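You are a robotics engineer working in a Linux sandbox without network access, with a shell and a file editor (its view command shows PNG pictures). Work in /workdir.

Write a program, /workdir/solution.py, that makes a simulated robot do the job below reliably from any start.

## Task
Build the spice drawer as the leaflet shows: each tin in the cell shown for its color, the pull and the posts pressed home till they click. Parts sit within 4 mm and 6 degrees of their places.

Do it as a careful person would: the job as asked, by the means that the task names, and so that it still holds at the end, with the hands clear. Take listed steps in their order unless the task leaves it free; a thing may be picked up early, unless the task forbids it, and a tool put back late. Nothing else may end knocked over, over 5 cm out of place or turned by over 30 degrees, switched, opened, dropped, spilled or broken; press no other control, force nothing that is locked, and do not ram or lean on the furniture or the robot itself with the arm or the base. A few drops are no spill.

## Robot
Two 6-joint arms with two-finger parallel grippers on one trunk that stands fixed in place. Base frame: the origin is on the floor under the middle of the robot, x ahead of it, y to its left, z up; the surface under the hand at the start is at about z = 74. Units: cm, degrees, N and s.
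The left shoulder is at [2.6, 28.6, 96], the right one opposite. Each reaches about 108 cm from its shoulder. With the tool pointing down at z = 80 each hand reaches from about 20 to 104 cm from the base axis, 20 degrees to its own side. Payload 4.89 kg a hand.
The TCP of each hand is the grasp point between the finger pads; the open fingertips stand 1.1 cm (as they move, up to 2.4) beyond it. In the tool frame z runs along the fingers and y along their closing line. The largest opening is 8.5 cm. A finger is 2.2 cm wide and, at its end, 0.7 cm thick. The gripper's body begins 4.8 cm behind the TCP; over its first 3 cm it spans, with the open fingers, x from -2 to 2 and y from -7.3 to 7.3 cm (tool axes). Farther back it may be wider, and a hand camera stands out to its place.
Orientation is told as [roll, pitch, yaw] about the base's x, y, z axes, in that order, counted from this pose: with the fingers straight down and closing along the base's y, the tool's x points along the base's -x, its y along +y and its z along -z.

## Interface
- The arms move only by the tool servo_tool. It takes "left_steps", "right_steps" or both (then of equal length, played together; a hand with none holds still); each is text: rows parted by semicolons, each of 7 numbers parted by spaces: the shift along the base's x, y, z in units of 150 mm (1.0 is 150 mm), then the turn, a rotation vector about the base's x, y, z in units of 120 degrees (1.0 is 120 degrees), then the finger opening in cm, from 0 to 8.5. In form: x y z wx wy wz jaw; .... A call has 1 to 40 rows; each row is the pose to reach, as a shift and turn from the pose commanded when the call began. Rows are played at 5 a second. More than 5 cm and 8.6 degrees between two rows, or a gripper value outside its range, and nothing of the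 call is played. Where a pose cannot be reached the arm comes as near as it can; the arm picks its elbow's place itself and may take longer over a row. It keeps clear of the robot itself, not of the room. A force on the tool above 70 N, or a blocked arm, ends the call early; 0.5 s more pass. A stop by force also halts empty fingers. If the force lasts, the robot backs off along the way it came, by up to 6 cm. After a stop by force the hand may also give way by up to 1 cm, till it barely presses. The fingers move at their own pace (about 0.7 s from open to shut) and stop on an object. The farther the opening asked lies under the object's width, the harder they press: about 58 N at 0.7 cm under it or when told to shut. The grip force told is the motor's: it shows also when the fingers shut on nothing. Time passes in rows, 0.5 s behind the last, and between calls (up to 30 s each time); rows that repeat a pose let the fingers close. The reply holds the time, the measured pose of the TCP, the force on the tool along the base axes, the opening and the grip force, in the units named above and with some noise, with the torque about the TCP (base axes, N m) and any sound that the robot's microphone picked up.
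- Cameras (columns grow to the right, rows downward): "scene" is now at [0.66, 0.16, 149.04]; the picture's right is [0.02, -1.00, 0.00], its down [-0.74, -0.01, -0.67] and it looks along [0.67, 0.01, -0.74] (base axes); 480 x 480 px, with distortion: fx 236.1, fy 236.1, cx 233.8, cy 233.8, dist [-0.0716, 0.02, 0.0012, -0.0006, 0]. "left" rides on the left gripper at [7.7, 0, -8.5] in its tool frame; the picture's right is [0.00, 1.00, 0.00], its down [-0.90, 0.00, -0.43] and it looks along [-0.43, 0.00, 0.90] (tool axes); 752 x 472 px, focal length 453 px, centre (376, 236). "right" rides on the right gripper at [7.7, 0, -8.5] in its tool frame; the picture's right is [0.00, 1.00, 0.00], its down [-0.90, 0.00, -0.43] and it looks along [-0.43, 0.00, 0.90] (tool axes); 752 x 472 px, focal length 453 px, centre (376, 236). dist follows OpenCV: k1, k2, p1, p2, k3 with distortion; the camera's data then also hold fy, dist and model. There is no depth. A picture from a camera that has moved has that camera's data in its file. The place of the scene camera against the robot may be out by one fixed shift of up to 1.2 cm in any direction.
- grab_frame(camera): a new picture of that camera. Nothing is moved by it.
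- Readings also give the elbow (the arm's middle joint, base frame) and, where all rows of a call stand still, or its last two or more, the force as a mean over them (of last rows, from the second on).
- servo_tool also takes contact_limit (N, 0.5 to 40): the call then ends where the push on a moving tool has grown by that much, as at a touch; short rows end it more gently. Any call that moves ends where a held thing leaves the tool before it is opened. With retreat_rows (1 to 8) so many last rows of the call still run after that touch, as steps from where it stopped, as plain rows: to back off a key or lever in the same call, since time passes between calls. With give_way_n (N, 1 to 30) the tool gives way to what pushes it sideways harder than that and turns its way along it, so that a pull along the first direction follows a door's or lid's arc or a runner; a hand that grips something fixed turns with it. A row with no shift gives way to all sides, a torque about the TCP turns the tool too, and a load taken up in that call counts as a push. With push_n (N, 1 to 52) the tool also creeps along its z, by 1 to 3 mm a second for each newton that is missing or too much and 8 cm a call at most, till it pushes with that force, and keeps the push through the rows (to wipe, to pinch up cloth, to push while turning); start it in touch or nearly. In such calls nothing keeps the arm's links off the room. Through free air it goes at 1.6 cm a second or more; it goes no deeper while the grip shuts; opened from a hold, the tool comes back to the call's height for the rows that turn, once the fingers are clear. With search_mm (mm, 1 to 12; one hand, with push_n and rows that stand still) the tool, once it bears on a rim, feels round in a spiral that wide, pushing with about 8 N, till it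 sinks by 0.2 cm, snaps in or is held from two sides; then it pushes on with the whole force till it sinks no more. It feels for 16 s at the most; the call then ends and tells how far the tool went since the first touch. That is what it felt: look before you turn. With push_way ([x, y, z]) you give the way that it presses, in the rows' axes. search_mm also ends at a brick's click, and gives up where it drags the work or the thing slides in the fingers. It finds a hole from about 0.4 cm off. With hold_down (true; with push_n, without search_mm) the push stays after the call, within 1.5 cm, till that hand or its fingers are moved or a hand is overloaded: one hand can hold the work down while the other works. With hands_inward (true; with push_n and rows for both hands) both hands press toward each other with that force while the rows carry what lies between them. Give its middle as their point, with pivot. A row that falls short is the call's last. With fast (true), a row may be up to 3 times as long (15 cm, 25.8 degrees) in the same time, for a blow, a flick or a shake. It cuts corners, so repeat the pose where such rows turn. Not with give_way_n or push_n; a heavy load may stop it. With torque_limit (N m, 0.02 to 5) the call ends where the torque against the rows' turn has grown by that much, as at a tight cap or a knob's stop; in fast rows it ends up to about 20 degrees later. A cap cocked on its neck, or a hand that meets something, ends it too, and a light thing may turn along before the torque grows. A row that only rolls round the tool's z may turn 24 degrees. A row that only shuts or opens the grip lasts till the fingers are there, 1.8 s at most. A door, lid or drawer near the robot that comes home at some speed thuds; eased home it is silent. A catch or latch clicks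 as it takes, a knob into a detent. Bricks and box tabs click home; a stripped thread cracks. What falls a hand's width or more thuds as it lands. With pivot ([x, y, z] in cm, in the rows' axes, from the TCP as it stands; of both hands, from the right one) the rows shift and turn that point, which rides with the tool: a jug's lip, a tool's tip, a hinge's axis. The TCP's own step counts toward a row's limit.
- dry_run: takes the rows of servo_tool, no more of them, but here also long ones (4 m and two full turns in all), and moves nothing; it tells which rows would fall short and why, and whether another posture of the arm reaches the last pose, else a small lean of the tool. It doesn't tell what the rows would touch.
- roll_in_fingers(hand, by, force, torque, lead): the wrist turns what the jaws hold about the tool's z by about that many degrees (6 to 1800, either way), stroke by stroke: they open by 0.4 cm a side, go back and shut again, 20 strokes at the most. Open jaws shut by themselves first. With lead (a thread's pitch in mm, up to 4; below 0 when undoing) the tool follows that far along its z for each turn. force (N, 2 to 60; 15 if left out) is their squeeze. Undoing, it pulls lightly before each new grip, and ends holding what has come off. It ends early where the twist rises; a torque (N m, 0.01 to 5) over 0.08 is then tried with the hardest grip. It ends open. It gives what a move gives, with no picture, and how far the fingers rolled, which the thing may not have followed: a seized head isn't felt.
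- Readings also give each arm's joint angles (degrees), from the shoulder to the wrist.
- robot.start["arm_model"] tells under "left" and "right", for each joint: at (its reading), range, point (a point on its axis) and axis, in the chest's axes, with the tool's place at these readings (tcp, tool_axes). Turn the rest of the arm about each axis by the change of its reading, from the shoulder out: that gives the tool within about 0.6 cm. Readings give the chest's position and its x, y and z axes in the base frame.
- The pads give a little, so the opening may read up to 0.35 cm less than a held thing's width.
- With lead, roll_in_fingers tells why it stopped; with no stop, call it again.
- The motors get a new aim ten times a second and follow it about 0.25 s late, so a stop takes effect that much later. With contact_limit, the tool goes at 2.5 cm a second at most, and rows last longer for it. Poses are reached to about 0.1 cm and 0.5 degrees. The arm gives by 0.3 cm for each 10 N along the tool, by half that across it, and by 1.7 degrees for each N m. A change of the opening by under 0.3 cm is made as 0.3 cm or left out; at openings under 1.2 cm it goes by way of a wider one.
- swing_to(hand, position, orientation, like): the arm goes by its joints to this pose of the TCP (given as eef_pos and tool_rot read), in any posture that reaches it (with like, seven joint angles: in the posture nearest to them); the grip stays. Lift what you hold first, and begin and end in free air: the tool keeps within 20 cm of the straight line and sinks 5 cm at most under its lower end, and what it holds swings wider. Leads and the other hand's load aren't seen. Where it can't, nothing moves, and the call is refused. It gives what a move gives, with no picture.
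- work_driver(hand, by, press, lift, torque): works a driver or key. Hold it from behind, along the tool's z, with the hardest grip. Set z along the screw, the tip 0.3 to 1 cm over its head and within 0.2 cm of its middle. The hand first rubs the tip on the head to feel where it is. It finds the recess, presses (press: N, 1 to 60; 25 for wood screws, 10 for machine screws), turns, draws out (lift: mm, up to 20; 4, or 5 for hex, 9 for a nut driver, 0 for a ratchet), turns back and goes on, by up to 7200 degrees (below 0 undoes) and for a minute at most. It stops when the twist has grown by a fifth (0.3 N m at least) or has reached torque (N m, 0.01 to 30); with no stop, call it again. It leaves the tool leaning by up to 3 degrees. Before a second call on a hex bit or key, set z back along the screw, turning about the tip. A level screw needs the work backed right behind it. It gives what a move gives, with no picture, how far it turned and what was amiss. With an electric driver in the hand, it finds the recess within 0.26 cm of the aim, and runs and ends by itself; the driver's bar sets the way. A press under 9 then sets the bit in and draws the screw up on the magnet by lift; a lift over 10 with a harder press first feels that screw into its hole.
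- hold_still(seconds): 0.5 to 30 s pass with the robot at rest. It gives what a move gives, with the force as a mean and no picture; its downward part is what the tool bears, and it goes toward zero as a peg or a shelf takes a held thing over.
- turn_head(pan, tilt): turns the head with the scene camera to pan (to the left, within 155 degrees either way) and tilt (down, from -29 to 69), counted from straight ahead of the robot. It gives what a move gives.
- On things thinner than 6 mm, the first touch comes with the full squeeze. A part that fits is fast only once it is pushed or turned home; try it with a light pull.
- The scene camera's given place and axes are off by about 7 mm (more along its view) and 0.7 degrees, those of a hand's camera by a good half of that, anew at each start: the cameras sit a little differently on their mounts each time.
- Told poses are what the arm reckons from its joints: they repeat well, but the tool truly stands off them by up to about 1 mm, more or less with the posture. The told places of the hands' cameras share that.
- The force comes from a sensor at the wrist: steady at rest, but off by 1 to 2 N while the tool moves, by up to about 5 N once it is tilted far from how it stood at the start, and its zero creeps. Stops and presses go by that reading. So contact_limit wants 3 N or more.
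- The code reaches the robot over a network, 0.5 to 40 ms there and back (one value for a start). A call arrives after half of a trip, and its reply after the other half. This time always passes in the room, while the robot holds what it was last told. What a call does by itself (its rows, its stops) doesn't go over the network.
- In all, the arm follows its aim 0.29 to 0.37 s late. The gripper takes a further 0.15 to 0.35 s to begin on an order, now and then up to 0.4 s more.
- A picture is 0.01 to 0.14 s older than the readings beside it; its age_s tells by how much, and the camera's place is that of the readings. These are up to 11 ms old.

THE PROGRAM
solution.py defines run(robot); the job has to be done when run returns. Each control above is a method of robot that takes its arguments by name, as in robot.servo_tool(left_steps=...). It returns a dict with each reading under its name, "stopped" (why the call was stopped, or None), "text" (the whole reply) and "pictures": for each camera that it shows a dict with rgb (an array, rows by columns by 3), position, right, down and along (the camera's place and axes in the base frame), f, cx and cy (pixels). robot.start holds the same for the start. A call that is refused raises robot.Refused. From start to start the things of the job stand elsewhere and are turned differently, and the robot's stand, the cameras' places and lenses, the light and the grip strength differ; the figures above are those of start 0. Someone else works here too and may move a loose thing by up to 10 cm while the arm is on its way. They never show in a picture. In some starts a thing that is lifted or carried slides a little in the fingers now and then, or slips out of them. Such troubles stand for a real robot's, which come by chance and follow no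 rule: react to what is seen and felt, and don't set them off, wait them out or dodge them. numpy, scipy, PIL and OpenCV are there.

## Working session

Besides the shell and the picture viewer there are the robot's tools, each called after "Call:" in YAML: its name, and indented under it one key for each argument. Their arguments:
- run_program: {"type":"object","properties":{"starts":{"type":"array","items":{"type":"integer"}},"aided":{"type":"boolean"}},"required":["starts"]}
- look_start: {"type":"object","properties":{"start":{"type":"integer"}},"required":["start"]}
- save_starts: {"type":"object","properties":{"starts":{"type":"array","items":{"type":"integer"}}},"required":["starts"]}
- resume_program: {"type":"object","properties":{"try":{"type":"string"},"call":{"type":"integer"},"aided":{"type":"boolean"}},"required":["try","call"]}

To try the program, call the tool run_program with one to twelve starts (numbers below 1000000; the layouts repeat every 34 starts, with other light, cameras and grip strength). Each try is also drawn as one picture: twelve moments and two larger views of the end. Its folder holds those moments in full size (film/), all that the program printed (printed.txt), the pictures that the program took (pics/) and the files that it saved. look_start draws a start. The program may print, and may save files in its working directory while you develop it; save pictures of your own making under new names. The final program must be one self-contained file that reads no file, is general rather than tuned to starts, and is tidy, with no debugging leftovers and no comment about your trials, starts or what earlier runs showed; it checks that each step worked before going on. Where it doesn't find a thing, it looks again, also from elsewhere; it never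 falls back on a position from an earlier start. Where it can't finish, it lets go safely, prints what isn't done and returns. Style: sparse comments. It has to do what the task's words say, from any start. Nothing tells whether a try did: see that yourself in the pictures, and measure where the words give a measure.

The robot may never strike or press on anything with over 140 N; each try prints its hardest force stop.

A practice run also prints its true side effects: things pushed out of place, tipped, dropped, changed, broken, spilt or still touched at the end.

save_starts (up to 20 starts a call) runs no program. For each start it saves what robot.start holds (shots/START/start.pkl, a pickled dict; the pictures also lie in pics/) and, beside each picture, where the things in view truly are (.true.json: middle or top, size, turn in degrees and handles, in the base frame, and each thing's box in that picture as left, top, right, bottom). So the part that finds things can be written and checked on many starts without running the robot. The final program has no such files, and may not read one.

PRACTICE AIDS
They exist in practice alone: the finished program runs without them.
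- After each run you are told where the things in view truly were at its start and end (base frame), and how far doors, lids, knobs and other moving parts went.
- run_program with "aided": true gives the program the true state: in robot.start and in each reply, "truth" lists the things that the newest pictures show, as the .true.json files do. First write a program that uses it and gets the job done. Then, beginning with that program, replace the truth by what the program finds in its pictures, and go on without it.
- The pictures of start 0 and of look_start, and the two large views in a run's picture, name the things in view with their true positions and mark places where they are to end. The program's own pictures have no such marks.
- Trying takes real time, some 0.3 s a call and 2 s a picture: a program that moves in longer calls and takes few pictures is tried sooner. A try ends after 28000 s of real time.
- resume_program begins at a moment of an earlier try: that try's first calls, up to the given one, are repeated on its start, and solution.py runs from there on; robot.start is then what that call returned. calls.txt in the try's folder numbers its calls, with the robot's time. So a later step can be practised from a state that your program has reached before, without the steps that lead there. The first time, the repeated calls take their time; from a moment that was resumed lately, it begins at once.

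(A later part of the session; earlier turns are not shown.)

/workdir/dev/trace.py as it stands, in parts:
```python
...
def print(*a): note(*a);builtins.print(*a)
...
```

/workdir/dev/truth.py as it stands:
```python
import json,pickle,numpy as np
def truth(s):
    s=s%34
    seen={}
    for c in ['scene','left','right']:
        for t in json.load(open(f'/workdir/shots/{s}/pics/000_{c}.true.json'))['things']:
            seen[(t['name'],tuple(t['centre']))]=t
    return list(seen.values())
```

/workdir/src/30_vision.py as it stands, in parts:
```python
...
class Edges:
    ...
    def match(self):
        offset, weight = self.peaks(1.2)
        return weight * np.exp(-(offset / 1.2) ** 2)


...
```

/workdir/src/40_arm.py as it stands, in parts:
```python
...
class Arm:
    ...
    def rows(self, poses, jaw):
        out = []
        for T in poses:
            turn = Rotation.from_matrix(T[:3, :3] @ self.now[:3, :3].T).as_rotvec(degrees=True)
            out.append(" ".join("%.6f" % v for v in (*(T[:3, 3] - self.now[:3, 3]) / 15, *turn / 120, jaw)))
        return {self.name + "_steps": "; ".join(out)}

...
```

```bash
cd /workdir; ls runs | tail -30; cat dev/trace.py dev/lg.sh dev/data.py dev/pics.py; ls dev; grep -E 'TROUBLE|^draw|pressed home|left the tool|blocked|thud' runs/017_start*/log.txt | cut -c1-220 | head -80
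```

```text
010_start3
010_start31
010_start33
011_start17
011_start19
011_start32
011_start4
012_start17
012_start19
012_start32
012_start4
013_start17
013_start19
013_start32
013_start4
014_start32
015_start32
016_start32
017_start1
017_start11
017_start14
017_start19
017_start21
017_start22
017_start23
017_start26
017_start29
017_start31
017_start33
017_start5
import builtins,time,traceback,pickle
np.set_printoptions(precision=2, suppress=True, linewidth=250)
_log=open('log.txt','w');_n=[0];_views=[];_m={}
def note(*a): builtins.print(*a,file=_log,flush=True)
def print(*a): note(*a);builtins.print(*a)
def note_view(v):
    v.number='#%d'%(_n[0]+1);_n[0]+=1;_views.append((_n[0],v.camera.name,v.camera.error.copy(),v.fingers,v.tone));_m[v.camera.name]=(v.camera.bias_turn,v.camera.bias_shift);pickle.dump(_m,open('mounts.pkl','wb'));pickle.dump(_views,open('views.pkl','wb'))
def trace(arm, T, options):
    _n[0]+=1
    extra = [l for l in arm.text.split('\n') if not l.startswith(('t:', 'left_', 'right_', 'chest', 'head', 'left joints', 'right joints'))]
    t=[l for l in arm.text.split('\n') if l.startswith('t:')]
    note('    ~%d'%_n[0],t[0] if t else '', arm.name[0], arm.now[:3, 3], angles(arm.now @ DOWN).round(1), 'e',np.round(gap(arm.now,T),2), 'F', arm.force, 'M', arm.torque, 'w', arm.width, options or '', ' | '.join(extra).replace("the force on the tool changed by as much as was asked; the commanded pose now lies on the row's line, as far along as the tool got",'touch'))
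#!/bin/bash
# lg.sh run start [from-pattern]
sed -n "/${3:-=====}/,\$p" /workdir/runs/$1_start$2/log.txt | grep -v '^    ~' | sed -E 's/ +/ /g; s/\[ /[/g; s/ \]/]/g' | cut -c1-${W:-170}
import json,glob,pickle,cv2,numpy as np,sys,os
sys.path.insert(0,'/workdir/dev')
from truth import truth
def pic(f):
    j=json.load(open(f[:-4]+'.json'));j['rgb']=cv2.imread(f)[...,::-1].copy();j['file']=f;return j
def files(d):
    fs=[f for f in sorted(glob.glob(d+'/pics/*.png')) if not os.path.basename(f).startswith('000')]
    L=json.load(open(d+'/log.json'));return list(zip(L['log'],fs)),np.array(L['table'])
sys.path.insert(0,'/workdir')
import types
def load():
    m=types.ModuleType('S');exec(compile(''.join(open(f).read()+'\n' for f in sorted(glob.glob('/workdir/src/*.py'))),'src','exec'),m.__dict__);return m
S=load()
np.set_printoptions(precision=3,suppress=True,linewidth=200)
def num(d): return int(d.rstrip('/').split('start')[-1])
def views(d):
    st=pickle.load(open(f'/workdir/shots/{num(d)}/start.pkl','rb'));cams={h:S.Camera(st,h) for h in ('left','right')}
    fs,table=files(d);out=[]
    for t,f in fs:
        v=S.View(pic(f),cams['left' if 'left' in f else 'right'],8.5);v.tag=t;v.file=f;v.tone=S.table_tone(v,table);out.append(v)
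    return out,cams,table
def true_things(n):
    out=[];names={'salt':'blue','curry':'yellow','basil':'green','paprika':'red'};posts=[]
    for t in truth(n):
        c=np.array(t['centre']);w=t['yaw'];k=t['name']
        mk=lambda sh,dw=0:S.pose((*c[:2],74+sh.top),w+dw)
        if 'box' in k: out.append((S.BOX,mk(S.BOX)@S.pose((.5,0,0))))
        elif 'long' in k: out.append((S.LONG,mk(S.LONG)))
        elif 'short' in k: out.append((S.SHORT,mk(S.SHORT)))
        elif 'front' in k: out.append((S.FRONT,mk(S.FRONT,-90)))
        elif 'pull' in k: out.append((S.PULL,mk(S.PULL,-90)))
        elif 'tin' in k: sh=S.TINS[names[k.split()[0]]];out.append((sh,mk(sh)))
        elif 'gallery' in k: out.append((S.RAIL,mk(S.RAIL)))
        elif 'post' in k: posts.append(mk(S.POST))
    P=max(posts,key=lambda T:T[1,3])
    out+=[(S.POST,P@S.pose((4.2*i,0,0))) for i in range(4)]+[(S.POST_RACK,P@S.pose((6.3,0,-4.8)))]
    return out
def overlay(v,items,around=(),sc=2,g=0.6):
    im=cv2.resize(pic(v.file)['rgb'][...,::-1],None,fx=sc,fy=sc,interpolation=cv2.INTER_CUBIC);im=(255*(im/255.)**g).astype(np.uint8)
    for sh,T in items:
        e=S.Edges(v,sh,T,[(U,s.solids) for s,U in items if U is not T]+list(around))
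        for p,m in zip(e.pixels,e.match()):
            cv2.circle(im,tuple(np.round(((p+.5)*sc-.5)*16).astype(int)),16,(0,255,0) if m>.4 else (0,0,255),-1,cv2.LINE_AA,4)
    return np.ascontiguousarray(im[::-1,::-1])
def calviews(d):
    V,cams,table=views(d)
    for h,e in pickle.load(open(f'/workdir/tmp/cal{num(d)}.pkl','rb')).items(): cams[h].error=e
    return V,cams,table
import copy
def runviews(d):
    st=pickle.load(open(f'/workdir/shots/{num(d)%34}/start.pkl','rb')) if not os.path.exists(d+'/mounts.pkl') else None
    fs=[f for f in sorted(glob.glob(d+'/pics/*.png')) if not os.path.basename(f).startswith('000') and 'scene' not in f]
    out={}
    for rec,f in zip(pickle.load(open(d+'/views.pkl','rb')),fs):
        n,name,err,fingers=rec[:4]
        if st: cam=S.Camera(st,name)
        else: cam=S.Camera.__new__(S.Camera);cam.name=name;cam.bias_turn,cam.bias_shift=pickle.load(open(d+'/mounts.pkl','rb'))[name];cam.tone=rec[4]
        cam.error=err;v=S.View(pic(f),cam,8.5);v.fingers=fingers;v.file=f;v.number='#%d'%n;out[n]=v
    return out
from data import *
d='/workdir/runs/'+sys.argv[1];V=runviews(d);ns=list(map(int,sys.argv[3:]));cols=int(sys.argv[2])
ims=[]
for n in ns:
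    k=min(x for x in V if x>=n);im=pic(V[k].file)['rgb'][::-1,::-1,::-1].astype(float)
    im=(255*np.clip(im/np.quantile(im,.995),0,1)**0.65).astype(np.uint8).copy();cv2.putText(im,str(k),(5,20),0,.7,(0,255,255),2);ims.append(im)
while len(ims)%cols: ims.append(ims[0]*0)
cv2.imwrite('/workdir/tmp/v.png',np.vstack([np.hstack(ims[i:i+cols]) for i in range(0,len(ims),cols)]))
data.py
exp1.py
exp2.py
exp3.py
fake.py
lg.sh
m1.py
m2.py
m3.py
m4.py
mini.py
pics.py
plot_layouts.py
quiet.py
reach.py
show.py
t_cal.py
t_col.py
t_ih.py
t_l2.py
t_leaf.py
t_ov.py
t_plan.py
t_scan.py
t_table.py
t_x.py
t_x2.py
trace.py
truth.py
vis0.py
runs/017_start11/log.txt:draw pull left 18.0 inf 3.8 [-167.88   48.      0.  ] -10
runs/017_start11/log.txt:TROUBLE the pull is not where it was
runs/017_start11/log.txt:draw pull left 18.0 inf 3.8 [-167.62   48.      0.  ] -10
runs/017_start11/log.txt:TROUBLE the pull is not where it was
runs/017_start11/log.txt:draw pull left 18.0 inf 3.8 [-167.69   48.      0.  ] -10
runs/017_start11/log.txt:TROUBLE the pull is not where it was
runs/017_start11/log.txt:draw pull left 18.0 inf 3.8 [-167.93   48.      0.  ] -10
runs/017_start11/log.txt:TROUBLE the pull is not where it was
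runs/017_start19/log.txt:TROUBLE the front would not go in
runs/017_start21/log.txt:    ~96 t: 192.0 l [71.53 33.52 97.36] [-9.9 -0.1  0.1] e [29.52 77.29] F [0.1 0.1 0.1] M [0.   0.03 0.01] w 0.0  heard: thud | stopped in row 6 (left hand): the held thing left the tool; the com
runs/017_start21/log.txt:TROUBLE the short divider slipped out of the fingers
runs/017_start21/log.txt:  pressed home -0.22 0
runs/017_start22/log.txt:draw rail right 3.5999999999999996 inf 1.4 [93.9 30.   0. ] 0
runs/017_start23/log.txt:draw long divider left 3.5999999999999996 9.5 5.4 [173.63  30.    -0.  ] 0
runs/017_start23/log.txt:TROUBLE the long divider would not go in
runs/017_start23/log.txt:TROUBLE the long divider would not go in
runs/017_start23/log.txt:TROUBLE the long divider would not go in
runs/017_start23/log.txt:TROUBLE the long divider would not go in
runs/017_start26/log.txt:draw long divider left 2.9999999999999996 inf 7.9 [-178.   40.   -0.] 0
runs/017_start29/log.txt:  pressed home 0.12 0
runs/017_start29/log.txt:draw pull left 8.0 inf 2.0 [ -1.74 -20.    -0.  ] 0
runs/017_start29/log.txt:TROUBLE the pull would not go in
runs/017_start31/log.txt:draw long divider left 4.199999999999999 12.3 6.3 [-167.54   40.      0.  ] 15
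runs/017_start31/log.txt:TROUBLE the long divider is not where it was
runs/017_start33/log.txt:draw long divider left 3.5999999999999996 inf 7.9 [171.91  40.    -0.  ] -15
runs/017_start33/log.txt:TROUBLE the long divider is not where it was
runs/017_start33/log.txt:    ~394 t: 697.0 r [ 81.71 -12.27  93.07] [85.8  0.2 -0.1] e [3.15 0.37] F [0.6 0.4 0. ] M [-0.03  0.08 -0.01] w 0.0  heard: thud | stopped in row 9 (right hand): the held thing left the tool; t
runs/017_start33/log.txt:TROUBLE the post slipped out of the fingers
runs/017_start33/log.txt:TROUBLE the post is not where it was
runs/017_start33/log.txt:TROUBLE the post is not where it was
runs/017_start33/log.txt:TROUBLE the post is not where it was
```

```bash
cd /workdir; grep -l 'left the tool' runs/*/log.txt runs/*/printed.txt 2>/dev/null; grep -B7 -A3 'left the tool' runs/017_start21/log.txt runs/017_start33/log.txt | sed -E 's/ +/ /g; s/runs.017_//' | cut -c1-330; ls runs/017_start33; for r in runs/01[0-3]_*; do echo $r $(grep -c 'in hand' $r/log.txt); done
```

```text
runs/013_start19/log.txt
runs/017_start21/log.txt
runs/017_start33/log.txt
start21/log.txt- ~89 t: 182.2 l [72.31 37.92 92. ] [1.8 0.1 0. ] e [0.04 0.1 ] F [0.5 0.5 0.3] M [-0.04 0.04 0. ] w 8.53 
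start21/log.txt-sight short divider #90 q 0.86 n 78 col 0.88 [-0.02 -0. -0.01]
start21/log.txt- ~91 t: 184.2 l [72.27 37.84 83.84] [1.8 0.2 0. ] e [0.09 0.2 ] F [0.8 0.2 0.2] M [-0.02 0.12 0.03] w 2.19 
start21/log.txt- ~92 t: 186.6 l [72.2 37.92 79.98] [ 1.8 -0.2 -0.1] e [0.06 0.22] F [ 0.4 -0.7 0.4] M [0.11 0.04 0.02] w 2.16 {'contact_limit': 5} 
start21/log.txt- ~93 t: 188.6 l [72.2 37.92 79.98] [ 1.8 -0.2 -0.1] e [0. 0.] F [ 0.3 -0.7 0.5] M [0.1 0.03 0.01] w 0.59 
start21/log.txt-in hand #94 q 0.83 n 25 [-0. -0.02 -0.02] loose 0.84 [-0.03 0.09 -0.16]
start21/log.txt- ~95 t: 190.3 l [72.19 37.92 83.35] [ 1.8 -0.2 -0.1] e [0.07 0. ] F [ 1. -0.4 -0.7] M [0.07 0.15 0. ] w 0.59 
start21/log.txt: ~96 t: 192.0 l [71.53 33.52 97.36] [-9.9 -0.1 0.1] e [29.52 77.29] F [0.1 0.1 0.1] M [0. 0.03 0.01] w 0.0 heard: thud | stopped in row 6 (left hand): the held thing left the tool; the commanded pose is now the measured one
start21/log.txt-TROUBLE the short divider slipped out of the fingers
start21/log.txt- ~97 t: 194.5 l [ 40. 41.95 106.03] [-0.2 -0.1 -0.1] e [0.06 0.25] F [1.4 0.3 0.5] M [-0.05 0.22 -0.01] w 8.53 
start21/log.txt- ~98 t: 196.9 r [ 74.46 -44.12 107.17] [ 0.1 19.9 -0.1] e [0.09 0.15] F [-1.1 0.9 -0.7] M [-0.1 -0.12 0.06] w 8.53 
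--
start33/log.txt- ~387 t: 686.2 r [ 92.83 -31.74 92.26] [87.3 -0.1 0. ] e [0.07 0.23] F [-0.2 0.5 0.4] M [-0.08 -0.02 -0.01] w 8.52 
start33/log.txt-sight post #388 q 0.67 n 47 col 0.20 [-0. -0.02 0. ]
start33/log.txt- ~389 t: 688.1 r [ 92.83 -31.76 85.18] [87.3 -0. 0.1] e [0.09 0.23] F [0.2 0.3 0. ] M [-0.04 0.04 0. ] w 2.84 
start33/log.txt- ~390 t: 691.0 r [ 92.83 -31.85 80.24] [86.8 -0. 0.1] e [0.08 0.31] F [-0.4 -0.1 0.5] M [ 0.02 -0.05 0.01] w 2.84 {'contact_limit': 5} 
start33/log.txt- ~391 t: 693.1 r [ 92.83 -31.85 80.24] [86.8 -0. 0.1] e [0. 0.] F [0.2 0.1 0.6] M [0. 0.02 0.01] w 1.36 
start33/log.txt-in hand #392 q 0.56 n 31 [-0.05 -0.07 0. ] loose 0.58 [ 0.11 -0.17 0.95]
start33/log.txt- ~393 t: 694.7 r [ 92.85 -31.86 82.97] [86.8 -0. 0.1] e [0.04 0. ] F [ 0.2 -0.1 -0.3] M [ 0.02 0.04 -0.02] w 1.36 
start33/log.txt: ~394 t: 697.0 r [ 81.71 -12.27 93.07] [85.8 0.2 -0.1] e [3.15 0.37] F [0.6 0.4 0. ] M [-0.03 0.08 -0.01] w 0.0 heard: thud | stopped in row 9 (right hand): the held thing left the tool; the commanded pose is now the measured one
start33/log.txt-TROUBLE the post slipped out of the fingers
start33/log.txt- ~395 t: 700.3 r [ 79.19 -48.83 107.25] [-0.1 19.8 0. ] e [0.12 0.22] F [0.1 1. 0. ] M [-0.14 0.02 0.05] w 8.52 
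start33/log.txt- ~397 t: 702.3 r [ 91.07 -47.75 104.82] [ 25.2 0.4 -12.2] e [0.09 0.5 ] F [-0.2 0. 0.1] M [-0.02 -0.04 -0.03] w 8.52 
bench.pkl
calls.txt
film
film.png
log.txt
mounts.pkl
pics
printed.txt
solution.py
views.pkl
runs/010_start0 0
runs/010_start1 0
runs/010_start11 0
runs/010_start19 0
runs/010_start2 0
runs/010_start21 0
runs/010_start23 0
runs/010_start24 0
runs/010_start25 0
runs/010_start3 0
runs/010_start31 0
runs/010_start33 0
runs/011_start17 10
runs/011_start19 10
runs/011_start32 10
runs/011_start4 10
runs/012_start17 4
runs/012_start19 13
runs/012_start32 4
runs/012_start4 18
runs/013_start17 20
runs/013_start19 4
runs/013_start32 47
runs/013_start4 17
```

```bash
cd /workdir; python3 - <<'E'
import re,glob
import numpy as np
for f in sorted(glob.glob('runs/01[37]_start*/log.txt')):
    cur=None;rows=[];k=0
    for l in open(f):
        if l.startswith('====='): cur=l[6:].strip();k=0
        m=re.match(r'in hand #(\d+) q ([\d.]+) n (\d+) \[(.*?)\] loose ([\d.]+) \[(.*?)\]',l)
        if m:
            k+=1
            q,ql=float(m[2]),float(m[5]);lo=np.array(m[6].split(),float)
            if ql-q>0.08 or abs(lo[0])>0.3 or abs(lo[1])>0.3 or abs(lo[2])>2.5: rows.append('%s k%d #%s q%.2f n%s lq%.2f %s'%(cur,k,m[1],q,m[3],ql,lo))
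    print(f,len(rows))
    for r in rows[:14]: print('   ',r)
E
```

```text
runs/013_start17/log.txt 8
    long divider k2 #46 q0.62 n36 lq0.73 [0.  0.  1.5]
    short divider k2 #120 q0.72 n32 lq0.87 [ 0.12 -0.18  0.16]
    short divider k3 #122 q0.77 n31 lq0.74 [ 0.03 -0.71  4.15]
    front k1 #164 q0.75 n22 lq0.93 [ 0.03 -0.02  0.37]
    front k2 #167 q0.76 n22 lq0.91 [ 0.03 -0.04  0.13]
    pull k1 #187 q0.58 n42 lq0.73 [-0.07 -0.06 -1.21]
    pull k2 #190 q0.60 n42 lq0.70 [-0.04 -0.02 -2.07]
    pull k3 #192 q0.66 n42 lq0.76 [-0.04 -0.01 -2.21]
runs/013_start19/log.txt 4
    long divider k1 #43 q0.58 n49 lq0.59 [ 0.05 -0.08 -2.95]
    long divider k2 #46 q0.44 n48 lq0.64 [ 0.06 -0.12 -2.7 ]
    long divider k3 #48 q0.42 n48 lq0.65 [ 0.05 -0.12 -3.13]
    long divider k1 #67 q0.49 n50 lq0.46 [ 0.05 -0.11 -2.82]
runs/013_start32/log.txt 14
    short divider k1 #92 q0.70 n25 lq0.81 [-0.01 -0.36 -1.32]
    short divider k2 #95 q0.76 n26 lq0.89 [-0.08 -0.4  -0.48]
    short divider k3 #97 q0.69 n26 lq0.74 [ 0.   -0.79 -3.63]
    short divider k1 #115 q0.82 n24 lq0.81 [-0.04 -0.54 -2.48]
    short divider k3 #120 q0.81 n24 lq0.78 [-0.07 -0.87 -3.7 ]
    short divider k2 #141 q0.84 n24 lq0.89 [-0.12 -0.37 -0.61]
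    short divider k3 #143 q0.75 n24 lq0.75 [-0.06 -0.93 -4.28]
    front k1 #162 q0.74 n21 lq0.85 [ 0.05 -0.    0.41]
    pull k1 #185 q0.43 n40 lq0.56 [-0.27 -0.41  2.54]
    pull k2 #188 q0.66 n40 lq0.81 [ 0.02 -0.02 -1.1 ]
    pull k3 #190 q0.65 n40 lq0.77 [ 0.02 -0.01 -1.01]
    post k2 #344 q0.69 n31 lq0.78 [0.   0.04 0.31]
    post k3 #405 q0.59 n32 lq0.68 [-0.06  0.1  -0.06]
    rail k2 #430 q0.65 n36 lq0.74 [-0.03 -0.1  -0.89]
runs/013_start4/log.txt 3
    long divider k3 #111 q0.62 n40 lq0.71 [ 0.04 -0.08 -0.28]
    front k1 #200 q0.69 n17 lq0.87 [-0.08  0.05 -0.81]
    front k2 #203 q0.71 n17 lq0.88 [-0.09  0.05 -0.85]
runs/017_start1/log.txt 15
    long divider k2 #49 q0.69 n27 lq0.86 [ 0.21 -0.35 -1.71]
    long divider k3 #52 q0.73 n27 lq0.85 [ 0.18 -0.29 -1.43]
    long divider k1 #71 q0.45 n57 lq0.53 [-0.04 -0.34 -6.66]
    short divider k1 #97 q0.77 n24 lq0.83 [-0.06 -0.35 -0.59]
    short divider k1 #147 q0.81 n24 lq0.83 [-0.08 -0.35 -0.6 ]
    front k2 #175 q0.74 n23 lq0.90 [0.05 0.13 0.42]
    front k3 #178 q0.67 n23 lq0.84 [-0.05  0.03  1.06]
    pull k3 #206 q0.62 n47 lq0.74 [ 0.11 -0.12  0.05]
    post k2 #338 q0.34 n32 lq0.20 [-0.18 -0.83 -3.77]
    post k1 #364 q0.27 n35 lq0.24 [-0.05  0.88  3.55]
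    post k3 #403 q0.38 n35 lq0.50 [-0.23  0.24 -1.07]
    rail k2 #458 q0.63 n38 lq0.72 [-0.04  0.32 -0.37]
    rail k3 #461 q0.53 n38 lq0.71 [-0.08  1.18 -4.56]
    rail k2 #483 q0.66 n39 lq0.78 [ 0.09  0.08 -0.47]
runs/017_start11/log.txt 9
    long divider k1 #44 q0.40 n30 lq0.49 [ 1.2  -0.23 -4.06]
    long divider k1 #69 q0.36 n36 lq0.45 [-0.71 -1.09 -4.52]
    short divider k2 #96 q0.54 n24 lq0.65 [-0.16 -0.49 -0.86]
    short divider k3 #99 q0.64 n24 lq0.74 [-0.11 -0.32 -0.66]
    short divider k3 #123 q0.74 n24 lq0.84 [-0.11 -0.29 -0.5 ]
    short divider k3 #147 q0.76 n24 lq0.84 [-0.09 -0.31 -0.72]
    front k1 #167 q0.77 n21 lq0.92 [0.05 0.07 0.48]
    front k2 #170 q0.40 n21 lq0.91 [ 0.05 -0.26  0.35]
    front k3 #173 q0.44 n21 lq0.89 [ 0.04 -0.25  0.78]
runs/017_start14/log.txt 20
    long divider k2 #55 q0.59 n34 lq0.69 [-0.1  -0.12  3.44]
    long divider k3 #58 q0.55 n34 lq0.64 [-0.12 -0.16  3.29]
    long divider k1 #78 q0.30 n54 lq0.44 [-0.01  0.42 -1.75]
    long divider k3 #84 q0.43 n54 lq0.47 [-0.04  0.1  -2.57]
    short divider k1 #152 q0.68 n26 lq0.82 [-0.15 -0.35 -0.49]
    short divider k2 #155 q0.73 n25 lq0.86 [0.06 0.42 0.35]
    short divider k3 #158 q0.75 n26 lq0.86 [0.04 0.34 0.02]
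    front k1 #176 q0.81 n26 lq0.95 [0.06 0.07 0.42]
    front k2 #179 q0.75 n26 lq0.89 [0.06 0.12 0.75]
    front k3 #182 q0.77 n26 lq0.93 [0.06 0.1  1.  ]
    pull k1 #201 q0.56 n45 lq0.66 [0.05 0.09 1.03]
    pull k2 #204 q0.56 n45 lq0.65 [-0.02  0.06 -0.41]
    pull k3 #207 q0.56 n45 lq0.66 [ 0.14 -0.27 -2.38]
    green tin k1 #282 q0.49 n44 lq0.59 [ 0.03 -0.14 -0.25]
runs/017_start19/log.txt 38
    long divider k2 #46 q0.57 n49 lq0.76 [ 0.06 -0.05 -2.04]
    long divider k3 #49 q0.57 n48 lq0.74 [ 0.05 -0.05 -2.56]
    long divider k1 #69 q0.50 n49 lq0.51 [-0.02  0.57 -4.8 ]
    long divider k2 #72 q0.57 n47 lq0.68 [ 0.05 -0.06 -3.82]
    long divider k3 #75 q0.55 n47 lq0.59 [-0.03  0.58 -5.06]
    short divider k1 #95 q0.68 n31 lq0.79 [-0.03  0.29 -0.43]
    short divider k2 #98 q0.73 n31 lq0.84 [-0.   0.2  0.1]
    short divider k3 #101 q0.70 n31 lq0.84 [-0.04  0.31 -0.09]
    short divider k2 #123 q0.56 n30 lq0.68 [-0.09 -0.41 -3.75]
    short divider k3 #126 q0.39 n30 lq0.56 [ 0.09 -0.32 -5.53]
    short divider k1 #145 q0.71 n31 lq0.86 [ 0.    0.26 -0.51]
    short divider k2 #148 q0.68 n31 lq0.79 [ 0.07 -0.01  3.22]
    short divider k3 #151 q0.65 n28 lq0.73 [ 0.11 -0.14  3.57]
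    front k1 #171 q0.77 n22 lq0.90 [-0.05 -0.01  0.01]
runs/017_start21/log.txt 25
    long divider k1 #68 q0.56 n36 lq0.63 [-0.11  0.24 -2.61]
    long divider k3 #74 q0.62 n36 lq0.74 [-0.05 -0.18  1.32]
    short divider k3 #123 q0.77 n25 lq0.85 [ 0.09 -0.37  0.42]
    short divider k4 #126 q0.68 n25 lq0.78 [ 0.16 -0.52  0.95]
    short divider k3 #150 q0.65 n24 lq0.77 [ 0.11 -0.31 -0.03]
    short divider k3 #175 q0.62 n25 lq0.73 [ 0.16 -0.49  0.42]
    front k2 #196 q0.48 n23 lq0.94 [-0.04 -0.58 -0.34]
    front k3 #199 q0.44 n23 lq0.88 [-0.05 -0.63 -0.27]
    pull k1 #227 q0.39 n47 lq0.71 [ 0.15 -0.12 -0.55]
    pull k2 #230 q0.37 n47 lq0.57 [ 0.14 -0.01  0.46]
    pull k3 #233 q0.33 n50 lq0.65 [ 0.21 -0.39  0.22]
    pull k4 #245 q0.30 n47 lq0.56 [ 0.14 -0.28  0.87]
    pull k5 #248 q0.31 n47 lq0.66 [ 0.21 -0.39  0.25]
    blue tin k2 #276 q0.69 n48 lq0.82 [ 0.01 -0.09 -0.01]
runs/017_start22/log.txt 16
    long divider k1 #44 q0.64 n38 lq0.64 [ 0.02 -0.53  2.5 ]
    long divider k3 #50 q0.78 n38 lq0.71 [-0.03 -0.46  3.92]
    long divider k3 #74 q0.69 n39 lq0.77 [-0.03  0.16  0.51]
    short divider k3 #98 q0.84 n25 lq0.78 [-0.01 -0.79 -4.1 ]
    short divider k3 #123 q0.77 n25 lq0.67 [ 0.02 -0.8  -3.92]
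    short divider k2 #144 q0.63 n25 lq0.71 [-0.1  -0.39 -0.53]
    short divider k3 #147 q0.75 n25 lq0.72 [-0.04 -0.84 -3.68]
    front k1 #166 q0.80 n22 lq0.94 [0.13 0.07 0.6 ]
    front k2 #170 q0.71 n22 lq0.82 [ 0.09 -0.01 -0.01]
    post k1 #324 q0.39 n37 lq0.52 [-0.13  0.15 -0.12]
    post k1 #386 q0.44 n37 lq0.52 [-0.08  0.08  0.05]
    post k1 #414 q0.41 n30 lq0.51 [-0.01  0.07  0.47]
    rail k1 #444 q0.55 n31 lq0.76 [-0.14  0.36 -1.06]
    rail k3 #450 q0.60 n31 lq0.71 [-0.12  0.13  0.4 ]
runs/017_start23/log.txt 35
    long divider k1 #59 q0.43 n47 lq0.52 [-0.07  0.15 -5.37]
    long divider k2 #62 q0.45 n49 lq0.51 [-0.05  0.45  0.42]
    long divider k3 #65 q0.47 n49 lq0.52 [-0.02 -0.15 -5.3 ]
    long divider k1 #84 q0.41 n56 lq0.59 [-1.25  0.32 -0.64]
    long divider k2 #87 q0.51 n56 lq0.62 [-1.24  0.17 -2.13]
    long divider k3 #90 q0.48 n52 lq0.57 [-0.83 -0.39 -1.49]
    long divider k4 #104 q0.51 n52 lq0.69 [-1.05  0.33 11.92]
    long divider k5 #107 q0.55 n52 lq0.70 [-0.84  0.09 13.24]
    long divider k6 #119 q0.49 n53 lq0.64 [-0.9   0.11 12.76]
    long divider k7 #122 q0.54 n52 lq0.66 [-0.81 -0.04 12.75]
    long divider k8 #133 q0.45 n52 lq0.77 [-0.76 -0.08 11.52]
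    long divider k9 #151 q0.46 n50 lq0.67 [-1.26  1.11  4.46]
    long divider k10 #154 q0.46 n51 lq0.66 [-1.27  1.24  4.79]
    long divider k11 #157 q0.44 n51 lq0.69 [-1.27  1.27  5.15]
runs/017_start26/log.txt 40
    long divider k1 #49 q0.62 n52 lq0.74 [0.06 0.52 3.13]
    long divider k2 #52 q0.76 n52 lq0.77 [-0.08  0.1  -3.9 ]
    long divider k1 #82 q0.53 n53 lq0.69 [ 0.14  0.64 -2.13]
    long divider k2 #85 q0.69 n53 lq0.79 [-0.01  0.14  0.87]
    long divider k3 #88 q0.67 n53 lq0.71 [-0.1  -0.07 -4.45]
    short divider k1 #109 q0.70 n31 lq0.87 [0.2  0.36 0.3 ]
    short divider k2 #112 q0.58 n31 lq0.80 [0.29 0.73 0.7 ]
    short divider k3 #115 q0.59 n31 lq0.73 [ 0.3   0.14 -2.52]
    short divider k1 #134 q0.66 n33 lq0.78 [-0.22  0.77 -0.31]
    short divider k2 #137 q0.75 n33 lq0.83 [-0.15  0.48 -0.36]
    short divider k3 #140 q0.63 n33 lq0.86 [-0.14  0.48 -0.19]
    short divider k1 #158 q0.72 n30 lq0.90 [-0.21  0.75 -1.01]
    short divider k2 #161 q0.78 n30 lq0.85 [-0.12  0.49 -0.49]
    short divider k3 #164 q0.72 n30 lq0.86 [-0.13  0.56 -0.21]
runs/017_start29/log.txt 44
    long divider k2 #46 q0.67 n36 lq0.78 [ 0.02 -0.62 -2.76]
    long divider k3 #49 q0.66 n36 lq0.74 [ 0.02 -0.49 -2.46]
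    long divider k1 #67 q0.60 n32 lq0.69 [-0.04  0.07 -0.74]
    short divider k1 #94 q0.72 n31 lq0.74 [ 0.11 -0.4   0.41]
    short divider k2 #97 q0.71 n31 lq0.75 [ 0.1  -0.4   0.51]
    short divider k3 #100 q0.68 n31 lq0.62 [-0.06 -0.5   3.46]
    short divider k2 #122 q0.62 n31 lq0.68 [ 0.2  -0.77  0.9 ]
    short divider k1 #143 q0.74 n34 lq0.74 [-0.65 -0.2   3.74]
    short divider k2 #146 q0.49 n35 lq0.64 [-0.73 -1.79  4.24]
    short divider k3 #149 q0.68 n34 lq0.73 [ 0.68 -0.29 -0.54]
    front k1 #175 q0.67 n22 lq0.94 [-0.04 -0.09  0.62]
    front k2 #178 q0.66 n22 lq0.93 [-0.05 -0.1   0.61]
    front k3 #181 q0.60 n22 lq0.93 [-0.06 -0.09  0.82]
    pull k1 #207 q0.55 n47 lq0.65 [-0.08 -0.01 -0.83]
runs/017_start31/log.txt 46
    long divider k1 #82 q0.58 n35 lq0.75 [-0.03 -0.76  1.17]
    long divider k3 #88 q0.78 n33 lq0.84 [-0.   -0.12  2.61]
    long divider k1 #107 q0.76 n45 lq0.87 [-0.24 -0.2  -3.5 ]
    long divider k2 #110 q0.75 n45 lq0.87 [-0.33  0.07 -2.59]
    long divider k3 #113 q0.73 n45 lq0.91 [-0.33  0.12 -2.37]
    short divider k2 #136 q0.66 n24 lq0.76 [ 0.16 -0.59  0.8 ]
    short divider k3 #139 q0.70 n24 lq0.78 [ 0.09 -0.31  0.49]
    short divider k2 #159 q0.65 n24 lq0.73 [ 0.13 -0.59  1.39]
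    short divider k3 #162 q0.70 n24 lq0.81 [ 0.11 -0.34  0.44]
    short divider k1 #180 q0.61 n24 lq0.77 [ 0.26 -1.    1.09]
    short divider k2 #183 q0.70 n24 lq0.82 [ 0.16 -0.77  1.46]
    short divider k3 #186 q0.77 n24 lq0.81 [ 0.08 -0.32  0.42]
    front k1 #205 q0.67 n21 lq0.89 [-0.07 -0.07  0.33]
    front k2 #208 q0.61 n21 lq0.92 [-0.07 -0.11  0.01]
runs/017_start33/log.txt 29
    long divider k1 #44 q0.63 n45 lq0.70 [ 0.02 -0.31  4.06]
    long divider k2 #47 q0.72 n42 lq0.74 [-0.01 -0.33  3.69]
    long divider k3 #50 q0.68 n42 lq0.65 [ 0.   -0.37  4.28]
    long divider k2 #102 q0.71 n43 lq0.70 [ 0.06 -0.25  2.69]
    long divider k3 #105 q0.74 n44 lq0.78 [-0.03 -0.03 -3.42]
    short divider k1 #124 q0.76 n27 lq0.79 [0.08 0.39 0.31]
    short divider k2 #127 q0.76 n27 lq0.84 [0.1  0.4  0.24]
    short divider k1 #174 q0.66 n27 lq0.73 [0.12 0.45 0.21]
    short divider k2 #177 q0.71 n27 lq0.82 [0.08 0.32 0.01]
    short divider k3 #180 q0.73 n27 lq0.78 [ 0.1   0.31 -0.03]
    front k1 #201 q0.56 n27 lq0.71 [ 0.03 -0.2   1.72]
    front k2 #205 q0.48 n27 lq0.87 [-0.1  -0.89  4.77]
    front k3 #208 q0.44 n27 lq0.71 [-0.13 -0.68 -0.07]
    front k4 #231 q0.55 n24 lq0.79 [-0.26  0.02 -1.51]
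runs/017_start5/log.txt 31
    long divider k1 #49 q0.55 n38 lq0.53 [-0.19  0.37 -1.02]
    long divider k2 #78 q0.63 n31 lq0.68 [ 0.07 -0.02  3.46]
    long divider k3 #81 q0.55 n31 lq0.59 [ 0.04 -0.53 -1.73]
    short divider k2 #103 q0.73 n25 lq0.88 [-0.08  0.36 -0.18]
    short divider k3 #106 q0.69 n25 lq0.85 [-0.08  0.33 -0.07]
    short divider k1 #126 q0.76 n24 lq0.85 [-0.08  0.18 -0.2 ]
    short divider k2 #129 q0.63 n24 lq0.84 [-0.14  0.41 -0.29]
    short divider k3 #132 q0.61 n24 lq0.81 [-0.14  0.4  -0.31]
    short divider k1 #150 q0.71 n25 lq0.82 [-0.08  0.24 -0.26]
    short divider k2 #153 q0.62 n25 lq0.82 [-0.12  0.39 -0.39]
    short divider k3 #156 q0.63 n25 lq0.82 [-0.13  0.41 -0.3 ]
    front k1 #174 q0.62 n19 lq0.81 [ 0.07  0.09 -0.23]
    front k2 #177 q0.47 n19 lq0.91 [ 0.09  0.12 -0.13]
    front k3 #180 q0.55 n19 lq0.90 [0.08 0.11 0.15]
```

```bash
cd /workdir; dev/lg.sh 017 23 '^draw' | grep -v '^ depth\|^ sweep' | head -90; grep -B4 'left the tool' runs/013_start19/log.txt | cut -c1-250
```

```text
draw long divider left 3.5999999999999996 9.5 5.4 [173.63 30. -0.] 0
sight long divider #47 q 0.47 n 77 col 0.60 [-0.03 0.16 0.04]
chose long divider left 5.1 grip [5.19 0. -0.12] [0. 8. 0.] put [88.18 8.01 -0.05] 2.2 0
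sight long divider #55 q 0.59 n 74 col 0.69 [-0.09 0.03 0.21]
in hand #59 q 0.43 n 47 [-0. 0.01 0.] loose 0.52 [-0.07 0.15 -5.37]
in hand #62 q 0.45 n 49 [-0. -0.02 -0.15] loose 0.51 [-0.05 0.45 0.42]
box q 0.84 n 138 [0.1 0.15 -0.07 -0.] [0.01 0. 0.01 0.03]
in hand #65 q 0.47 n 49 [-0. -0.02 -0.1] loose 0.52 [-0.02 -0.15 -5.3]
base q 0.80 n 111 [0.03 -0.01 0.03 0.01] [0.01 0. 0.01 0.03]
 left -0.11
seated #77 q 0.72 n 88 [-0.15 -0.04 0.72 0. 1.98 0.27]
===== long divider
chose long divider right 7.8 grip [-3.36 0. -0.4] [180. 38. 0.] put [-91.76 37.99 0.07] 2.2 0
sight long divider #80 q 0.49 n 111 col 0.58 [1.11 1.13 0.37]
in hand #84 q 0.41 n 56 [-0. 0.08 0.73] loose 0.59 [-1.25 0.32 -0.64]
in hand #87 q 0.51 n 56 [-0. 0.05 0.17] loose 0.62 [-1.24 0.17 -2.13]
box q 0.80 n 193 [-0.19 -0.57 -0. -0.82] [0.01 0.01 0.01 0.03]
in hand #90 q 0.48 n 52 [-0. 0.03 0.43] loose 0.57 [-0.83 -0.39 -1.49]
base q 0.80 n 158 [-0.01 -0.02 0.04 -0.06] [0.01 0. 0.01 0.02]
 left 2.75
in hand #104 q 0.51 n 52 [-0. 0.03 0.3] loose 0.69 [-1.05 0.33 11.92]
box q 0.84 n 185 [0.01 0.04 0.02 0.07] [0.01 0.01 0.01 0.03]
in hand #107 q 0.55 n 52 [-0. 0.03 0.32] loose 0.70 [-0.84 0.09 13.24]
base q 0.79 n 158 [-0.02 -0.03 -0. -0.07] [0.01 0. 0.01 0.02]
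 left 2.73
in hand #119 q 0.49 n 53 [-0. 0.03 0.28] loose 0.64 [-0.9 0.11 12.76]
box q 0.84 n 182 [0.02 0.03 0.02 0.06] [0.01 0.01 0.01 0.03]
in hand #122 q 0.54 n 52 [-0. 0.02 0.23] loose 0.66 [-0.81 -0.04 12.75]
base q 0.79 n 158 [-0.04 -0.03 -0.03 -0.05] [0.01 0. 0.01 0.02]
 left 2.75
TROUBLE the long divider would not go in
in hand #133 q 0.45 n 52 [-0. 0.04 0.39] loose 0.77 [-0.76 -0.08 11.52]
chose long divider right 7.0 grip [-3.36 0. -0.4] [180. 38. 0.] put [-92.63 37.99 0.07] 2.2 0
sight long divider #147 q 0.63 n 101 col 0.60 [0.29 -0.21 0.19]
in hand #151 q 0.46 n 50 [-0. 0.05 0.06] loose 0.67 [-1.26 1.11 4.46]
in hand #154 q 0.46 n 51 [-0. 0.05 0.08] loose 0.66 [-1.27 1.24 4.79]
box q 0.82 n 180 [0.06 0.01 -0.02 0.06] [0.01 0.01 0.01 0.03]
in hand #157 q 0.44 n 51 [-0. 0.06 0.14] loose 0.69 [-1.27 1.27 5.15]
base q 0.79 n 164 [-0.04 0. 0.03 -0.05] [0.01 0. 0.01 0.02]
 left 1.97
in hand #169 q 0.53 n 50 [0. 0.04 0.] loose 0.64 [-1.23 1.74 11.08]
box q 0.83 n 181 [0.03 -0. -0.01 0.06] [0.01 0.01 0.01 0.03]
in hand #172 q 0.47 n 51 [-0. 0.05 -0.04] loose 0.61 [-1.18 1.37 9.2]
base q 0.81 n 165 [-0.05 -0. -0. -0.06] [0.01 0. 0.01 0.02]
 left 1.96
in hand #183 q 0.52 n 50 [0. 0.04 -0.01] loose 0.62 [-1.19 1.49 13.95]
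box q 0.85 n 179 [0.08 0.02 0.02 0.01] [0.01 0.01 0.01 0.03]
in hand #186 q 0.50 n 51 [-0. 0.05 -0.12] loose 0.68 [-1.07 1.14 8.67]
base q 0.79 n 163 [-0.03 -0.01 -0.01 -0.01] [0.01 0. 0.01 0.02]
 left 2.02
TROUBLE the long divider would not go in
in hand #197 q 0.58 n 50 [0. 0.05 -0.26] loose 0.70 [-1.03 0.34 5.41]
chose long divider right 7.2 grip [-3.36 0. -0.4] [180. 38. 0.] put [-92.62 37.99 0.07] 2.2 0
sight long divider #215 q 0.66 n 110 col 0.54 [0.65 0.11 -0.2]
in hand #219 q 0.50 n 57 [-0. 0.11 0.45] loose 0.61 [-1.55 0.64 1.69]
in hand #222 q 0.49 n 58 [-0. 0.11 0.28] loose 0.65 [-1.7 0.74 8.18]
box q 0.83 n 182 [0.01 0. 0. 0.02] [0.01 0.01 0.01 0.03]
in hand #225 q 0.44 n 56 [-0. 0.09 0.25] loose 0.49 [-1.45 -0.32 3.19]
base q 0.79 n 160 [-0.02 -0.01 -0.01 -0.06] [0.01 0. 0.01 0.02]
 left 2.5
in hand #237 q 0.56 n 56 [-0. 0.09 0.27] loose 0.58 [-1.34 0.09 2.54]
box q 0.83 n 177 [0.02 0. -0. 0.09] [0.01 0.01 0.01 0.03]
in hand #240 q 0.58 n 55 [-0. 0.08 0.36] loose 0.60 [-1.05 -0.39 9.77]
base q 0.79 n 160 [-0.02 -0.03 -0. -0.07] [0.01 0. 0.01 0.02]
 left 2.49
in hand #251 q 0.54 n 58 [0. 0.1 0.21] loose 0.63 [-1.39 0.74 17.33]
box q 0.83 n 179 [0.01 0.06 0.01 0.04] [0.01 0.01 0.01 0.03]
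in hand #254 q 0.58 n 55 [-0. 0.08 0.39] loose 0.60 [-1.29 0.24 11.36]
base q 0.77 n 164 [-0.01 -0.03 -0. -0.03] [0.01 0. 0.01 0.02]
 left 2.57
TROUBLE the long divider would not go in
in hand #266 q 0.42 n 57 [0. 0.1 0.24] loose 0.59 [0.49 -0.51 4.42]
chose long divider right 7.3 grip [-3.36 0. -0.4] [180. 38. 0.] put [-92.64 37.99 0.07] 2.2 0
sight long divider #282 q 0.67 n 101 col 0.54 [-0. 0.08 -0.01]
in hand #286 q 0.58 n 50 [-0. 0.11 0.38] loose 0.50 [-1.06 1.02 12.36]
in hand #289 q 0.48 n 58 [-0. 0.1 -0.1] loose 0.61 [-1.49 0.85 9.34]
box q 0.83 n 181 [0.05 -0. -0.02 -0.02] [0.01 0.01 0.01 0.03]
in hand #292 q 0.46 n 49 [-0. 0.08 0.11] loose 0.45 [-1.47 -0.13 2.87]
base q 0.80 n 156 [-0.05 -0. 0.01 -0.05] [0.01 0. 0.01 0.02]
 left 2.66
in hand #305 q 0.55 n 54 [0. 0.08 -0.19] loose 0.62 [-1.46 0.6 13.68]
box q 0.84 n 180 [0.06 -0.02 -0. 0.05] [0.01 0.01 0.01 0.03]
in hand #308 q 0.51 n 49 [-0. 0.06 -0.05] loose 0.64 [-0.95 -0.08 11.59]
base q 0.78 n 158 [-0.06 0.03 0.01 -0.03] [0.01 0. 0.01 0.02]
 left 2.6
in hand #320 q 0.54 n 49 [0. 0.07 -0.06] loose 0.60 [-1.02 0.28 9.9]
box q 0.81 n 182 [0.03 0.01 0.01 0.05] [0.01 0.01 0.01 0.03]
in hand #323 q 0.53 n 49 [-0. 0.06 -0.] loose 0.62 [-0.98 -0.26 11.66]
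base q 0.79 n 156 [-0.02 -0.04 -0.02 -0.07] [0.01 0. 0.01 0.02]
 left 2.62
    ~65 t: 132.9 r [ 68.92 -57.02  79.95] [38.3  0.2  0. ] e [0.06 0.3 ] F [-0.4  0.5 -0.1] M [-0.09 -0.05  0.  ] w 2.17 {'contact_limit': 5} 
    ~66 t: 134.9 r [ 68.93 -57.03  79.83] [38.3  0.2  0. ] e [0.12 0.  ] F [-0.1  0.4  0.4] M [-0.11 -0.03  0.  ] w 0.61  
in hand #67 q 0.49 n 50 [-0.    0.06  0.31] loose 0.46 [ 0.05 -0.11 -2.82]
    ~68 t: 136.4 r [ 68.97 -57.03  82.9 ] [38.3  0.3  0. ] e [0.08 0.1 ] F [-0.4  0.  -2. ] M [-0.03 -0.06 -0.01] w 0.61  
    ~69 t: 137.9 r [ 65.19 -53.98  93.19] [39.8  0.2  0.2] e [14.09  4.59] F [ 0.3  0.5 -0.6] M [-0.1   0.05  0.  ] w 0.0  stopped in row 5 (right hand): the held thing left the tool; the commanded pose is now the measured one
```

View /workdir/runs/017_start23/film.png

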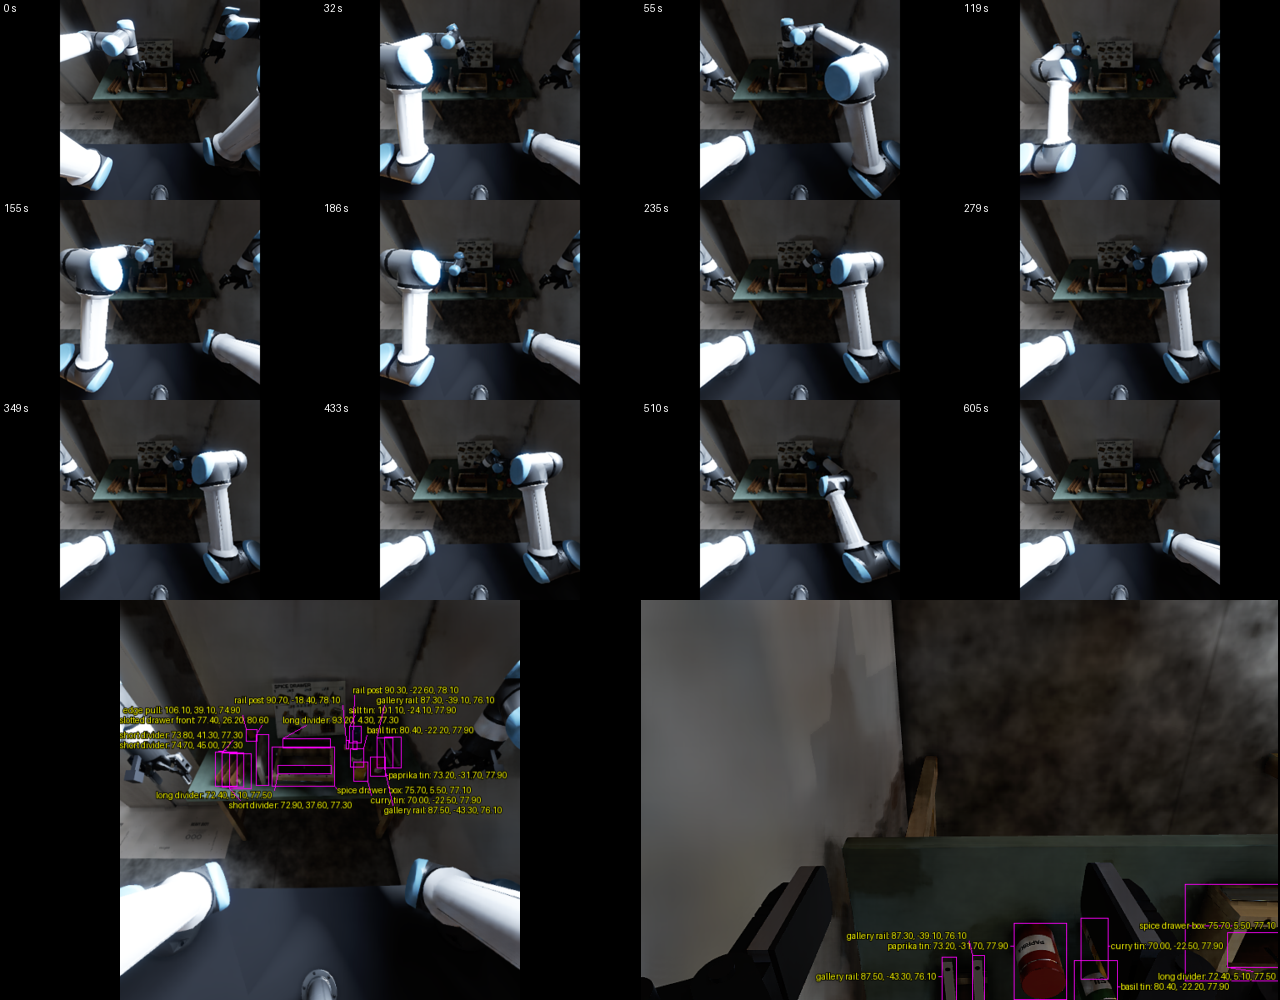

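```bash
cd /workdir; python3 dev/pics.py 017_start23 2 80 84 147 151; grep -A12 'sight long divider #147' runs/017_start23/log.txt | cut -c1-200; tail -5 runs/017_start23/printed.txt
```

```text
sight long divider #147 q 0.63 n 101 col 0.60 [ 0.29 -0.21  0.19]
    ~148 t: 301.7 r [93.25  3.01 83.59] [-96.1  38.2  -0.2] e [0.09 0.28] F [-0.7 -2.7  0.4] M [ 0.27 -0.05 -0.01] w 2.15  
    ~149 t: 304.2 r [93.15  3.01 79.62] [-95.7  38.2   0.3] e [0.03 0.31] F [-0.4 -2.   0. ] M [ 0.21 -0.03  0.01] w 2.15 {'contact_limit': 5} 
    ~150 t: 306.3 r [93.15  3.02 79.61] [-95.7  38.3   0.3] e [0.01 0.1 ] F [-0.8 -2.1  0. ] M [ 0.23 -0.03  0.  ] w 0.61  
in hand #151 q 0.46 n 50 [-0.    0.05  0.06] loose 0.67 [-1.26  1.11  4.46]
    ~152 t: 308.1 r [93.14  3.05 82.92] [-95.7  38.2   0.4] e [0.03 0.14] F [-1.  -2.4 -0.1] M [ 0.21 -0.08 -0.06] w 0.61  
    ~153 t: 310.2 r [76.47  4.   93.01] [-92.5  38.    0.2] e [0.03 0.33] F [-0.4 -2.7 -1. ] M [ 0.34 -0.02 -0.02] w 0.61  
in hand #154 q 0.46 n 51 [-0.    0.05  0.08] loose 0.66 [-1.27  1.24  4.79]
box q 0.82 n 180 [ 0.06  0.01 -0.02  0.06] [0.01 0.01 0.01 0.03]
    ~155 t: 311.7 r [78.66  1.52 88.04] [-92.5  38.5   0.3] e [0.03 0.22] F [-0.6 -2.4 -0.3] M [ 0.24 -0.02 -0.01] w 0.61  
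    ~156 t: 313.6 r [78.66  1.52 86.38] [-92.5  38.5   0.3] e [0.01 0.22] F [-0.4 -3.  -0.4] M [ 0.3  -0.03 -0.01] w 0.61 {'contact_limit': 6} 
in hand #157 q 0.44 n 51 [-0.    0.06  0.14] loose 0.69 [-1.27  1.27  5.15]
base q 0.79 n 164 [-0.04  0.    0.03 -0.05] [0.01 0.   0.01 0.02]
Stopped: the long divider would not go in. Not fitted: front, blue tin, yellow tin, green tin, red tin, short divider, short divider, short divider, long divider, post, post, post, post, rail, rail, pull.
```

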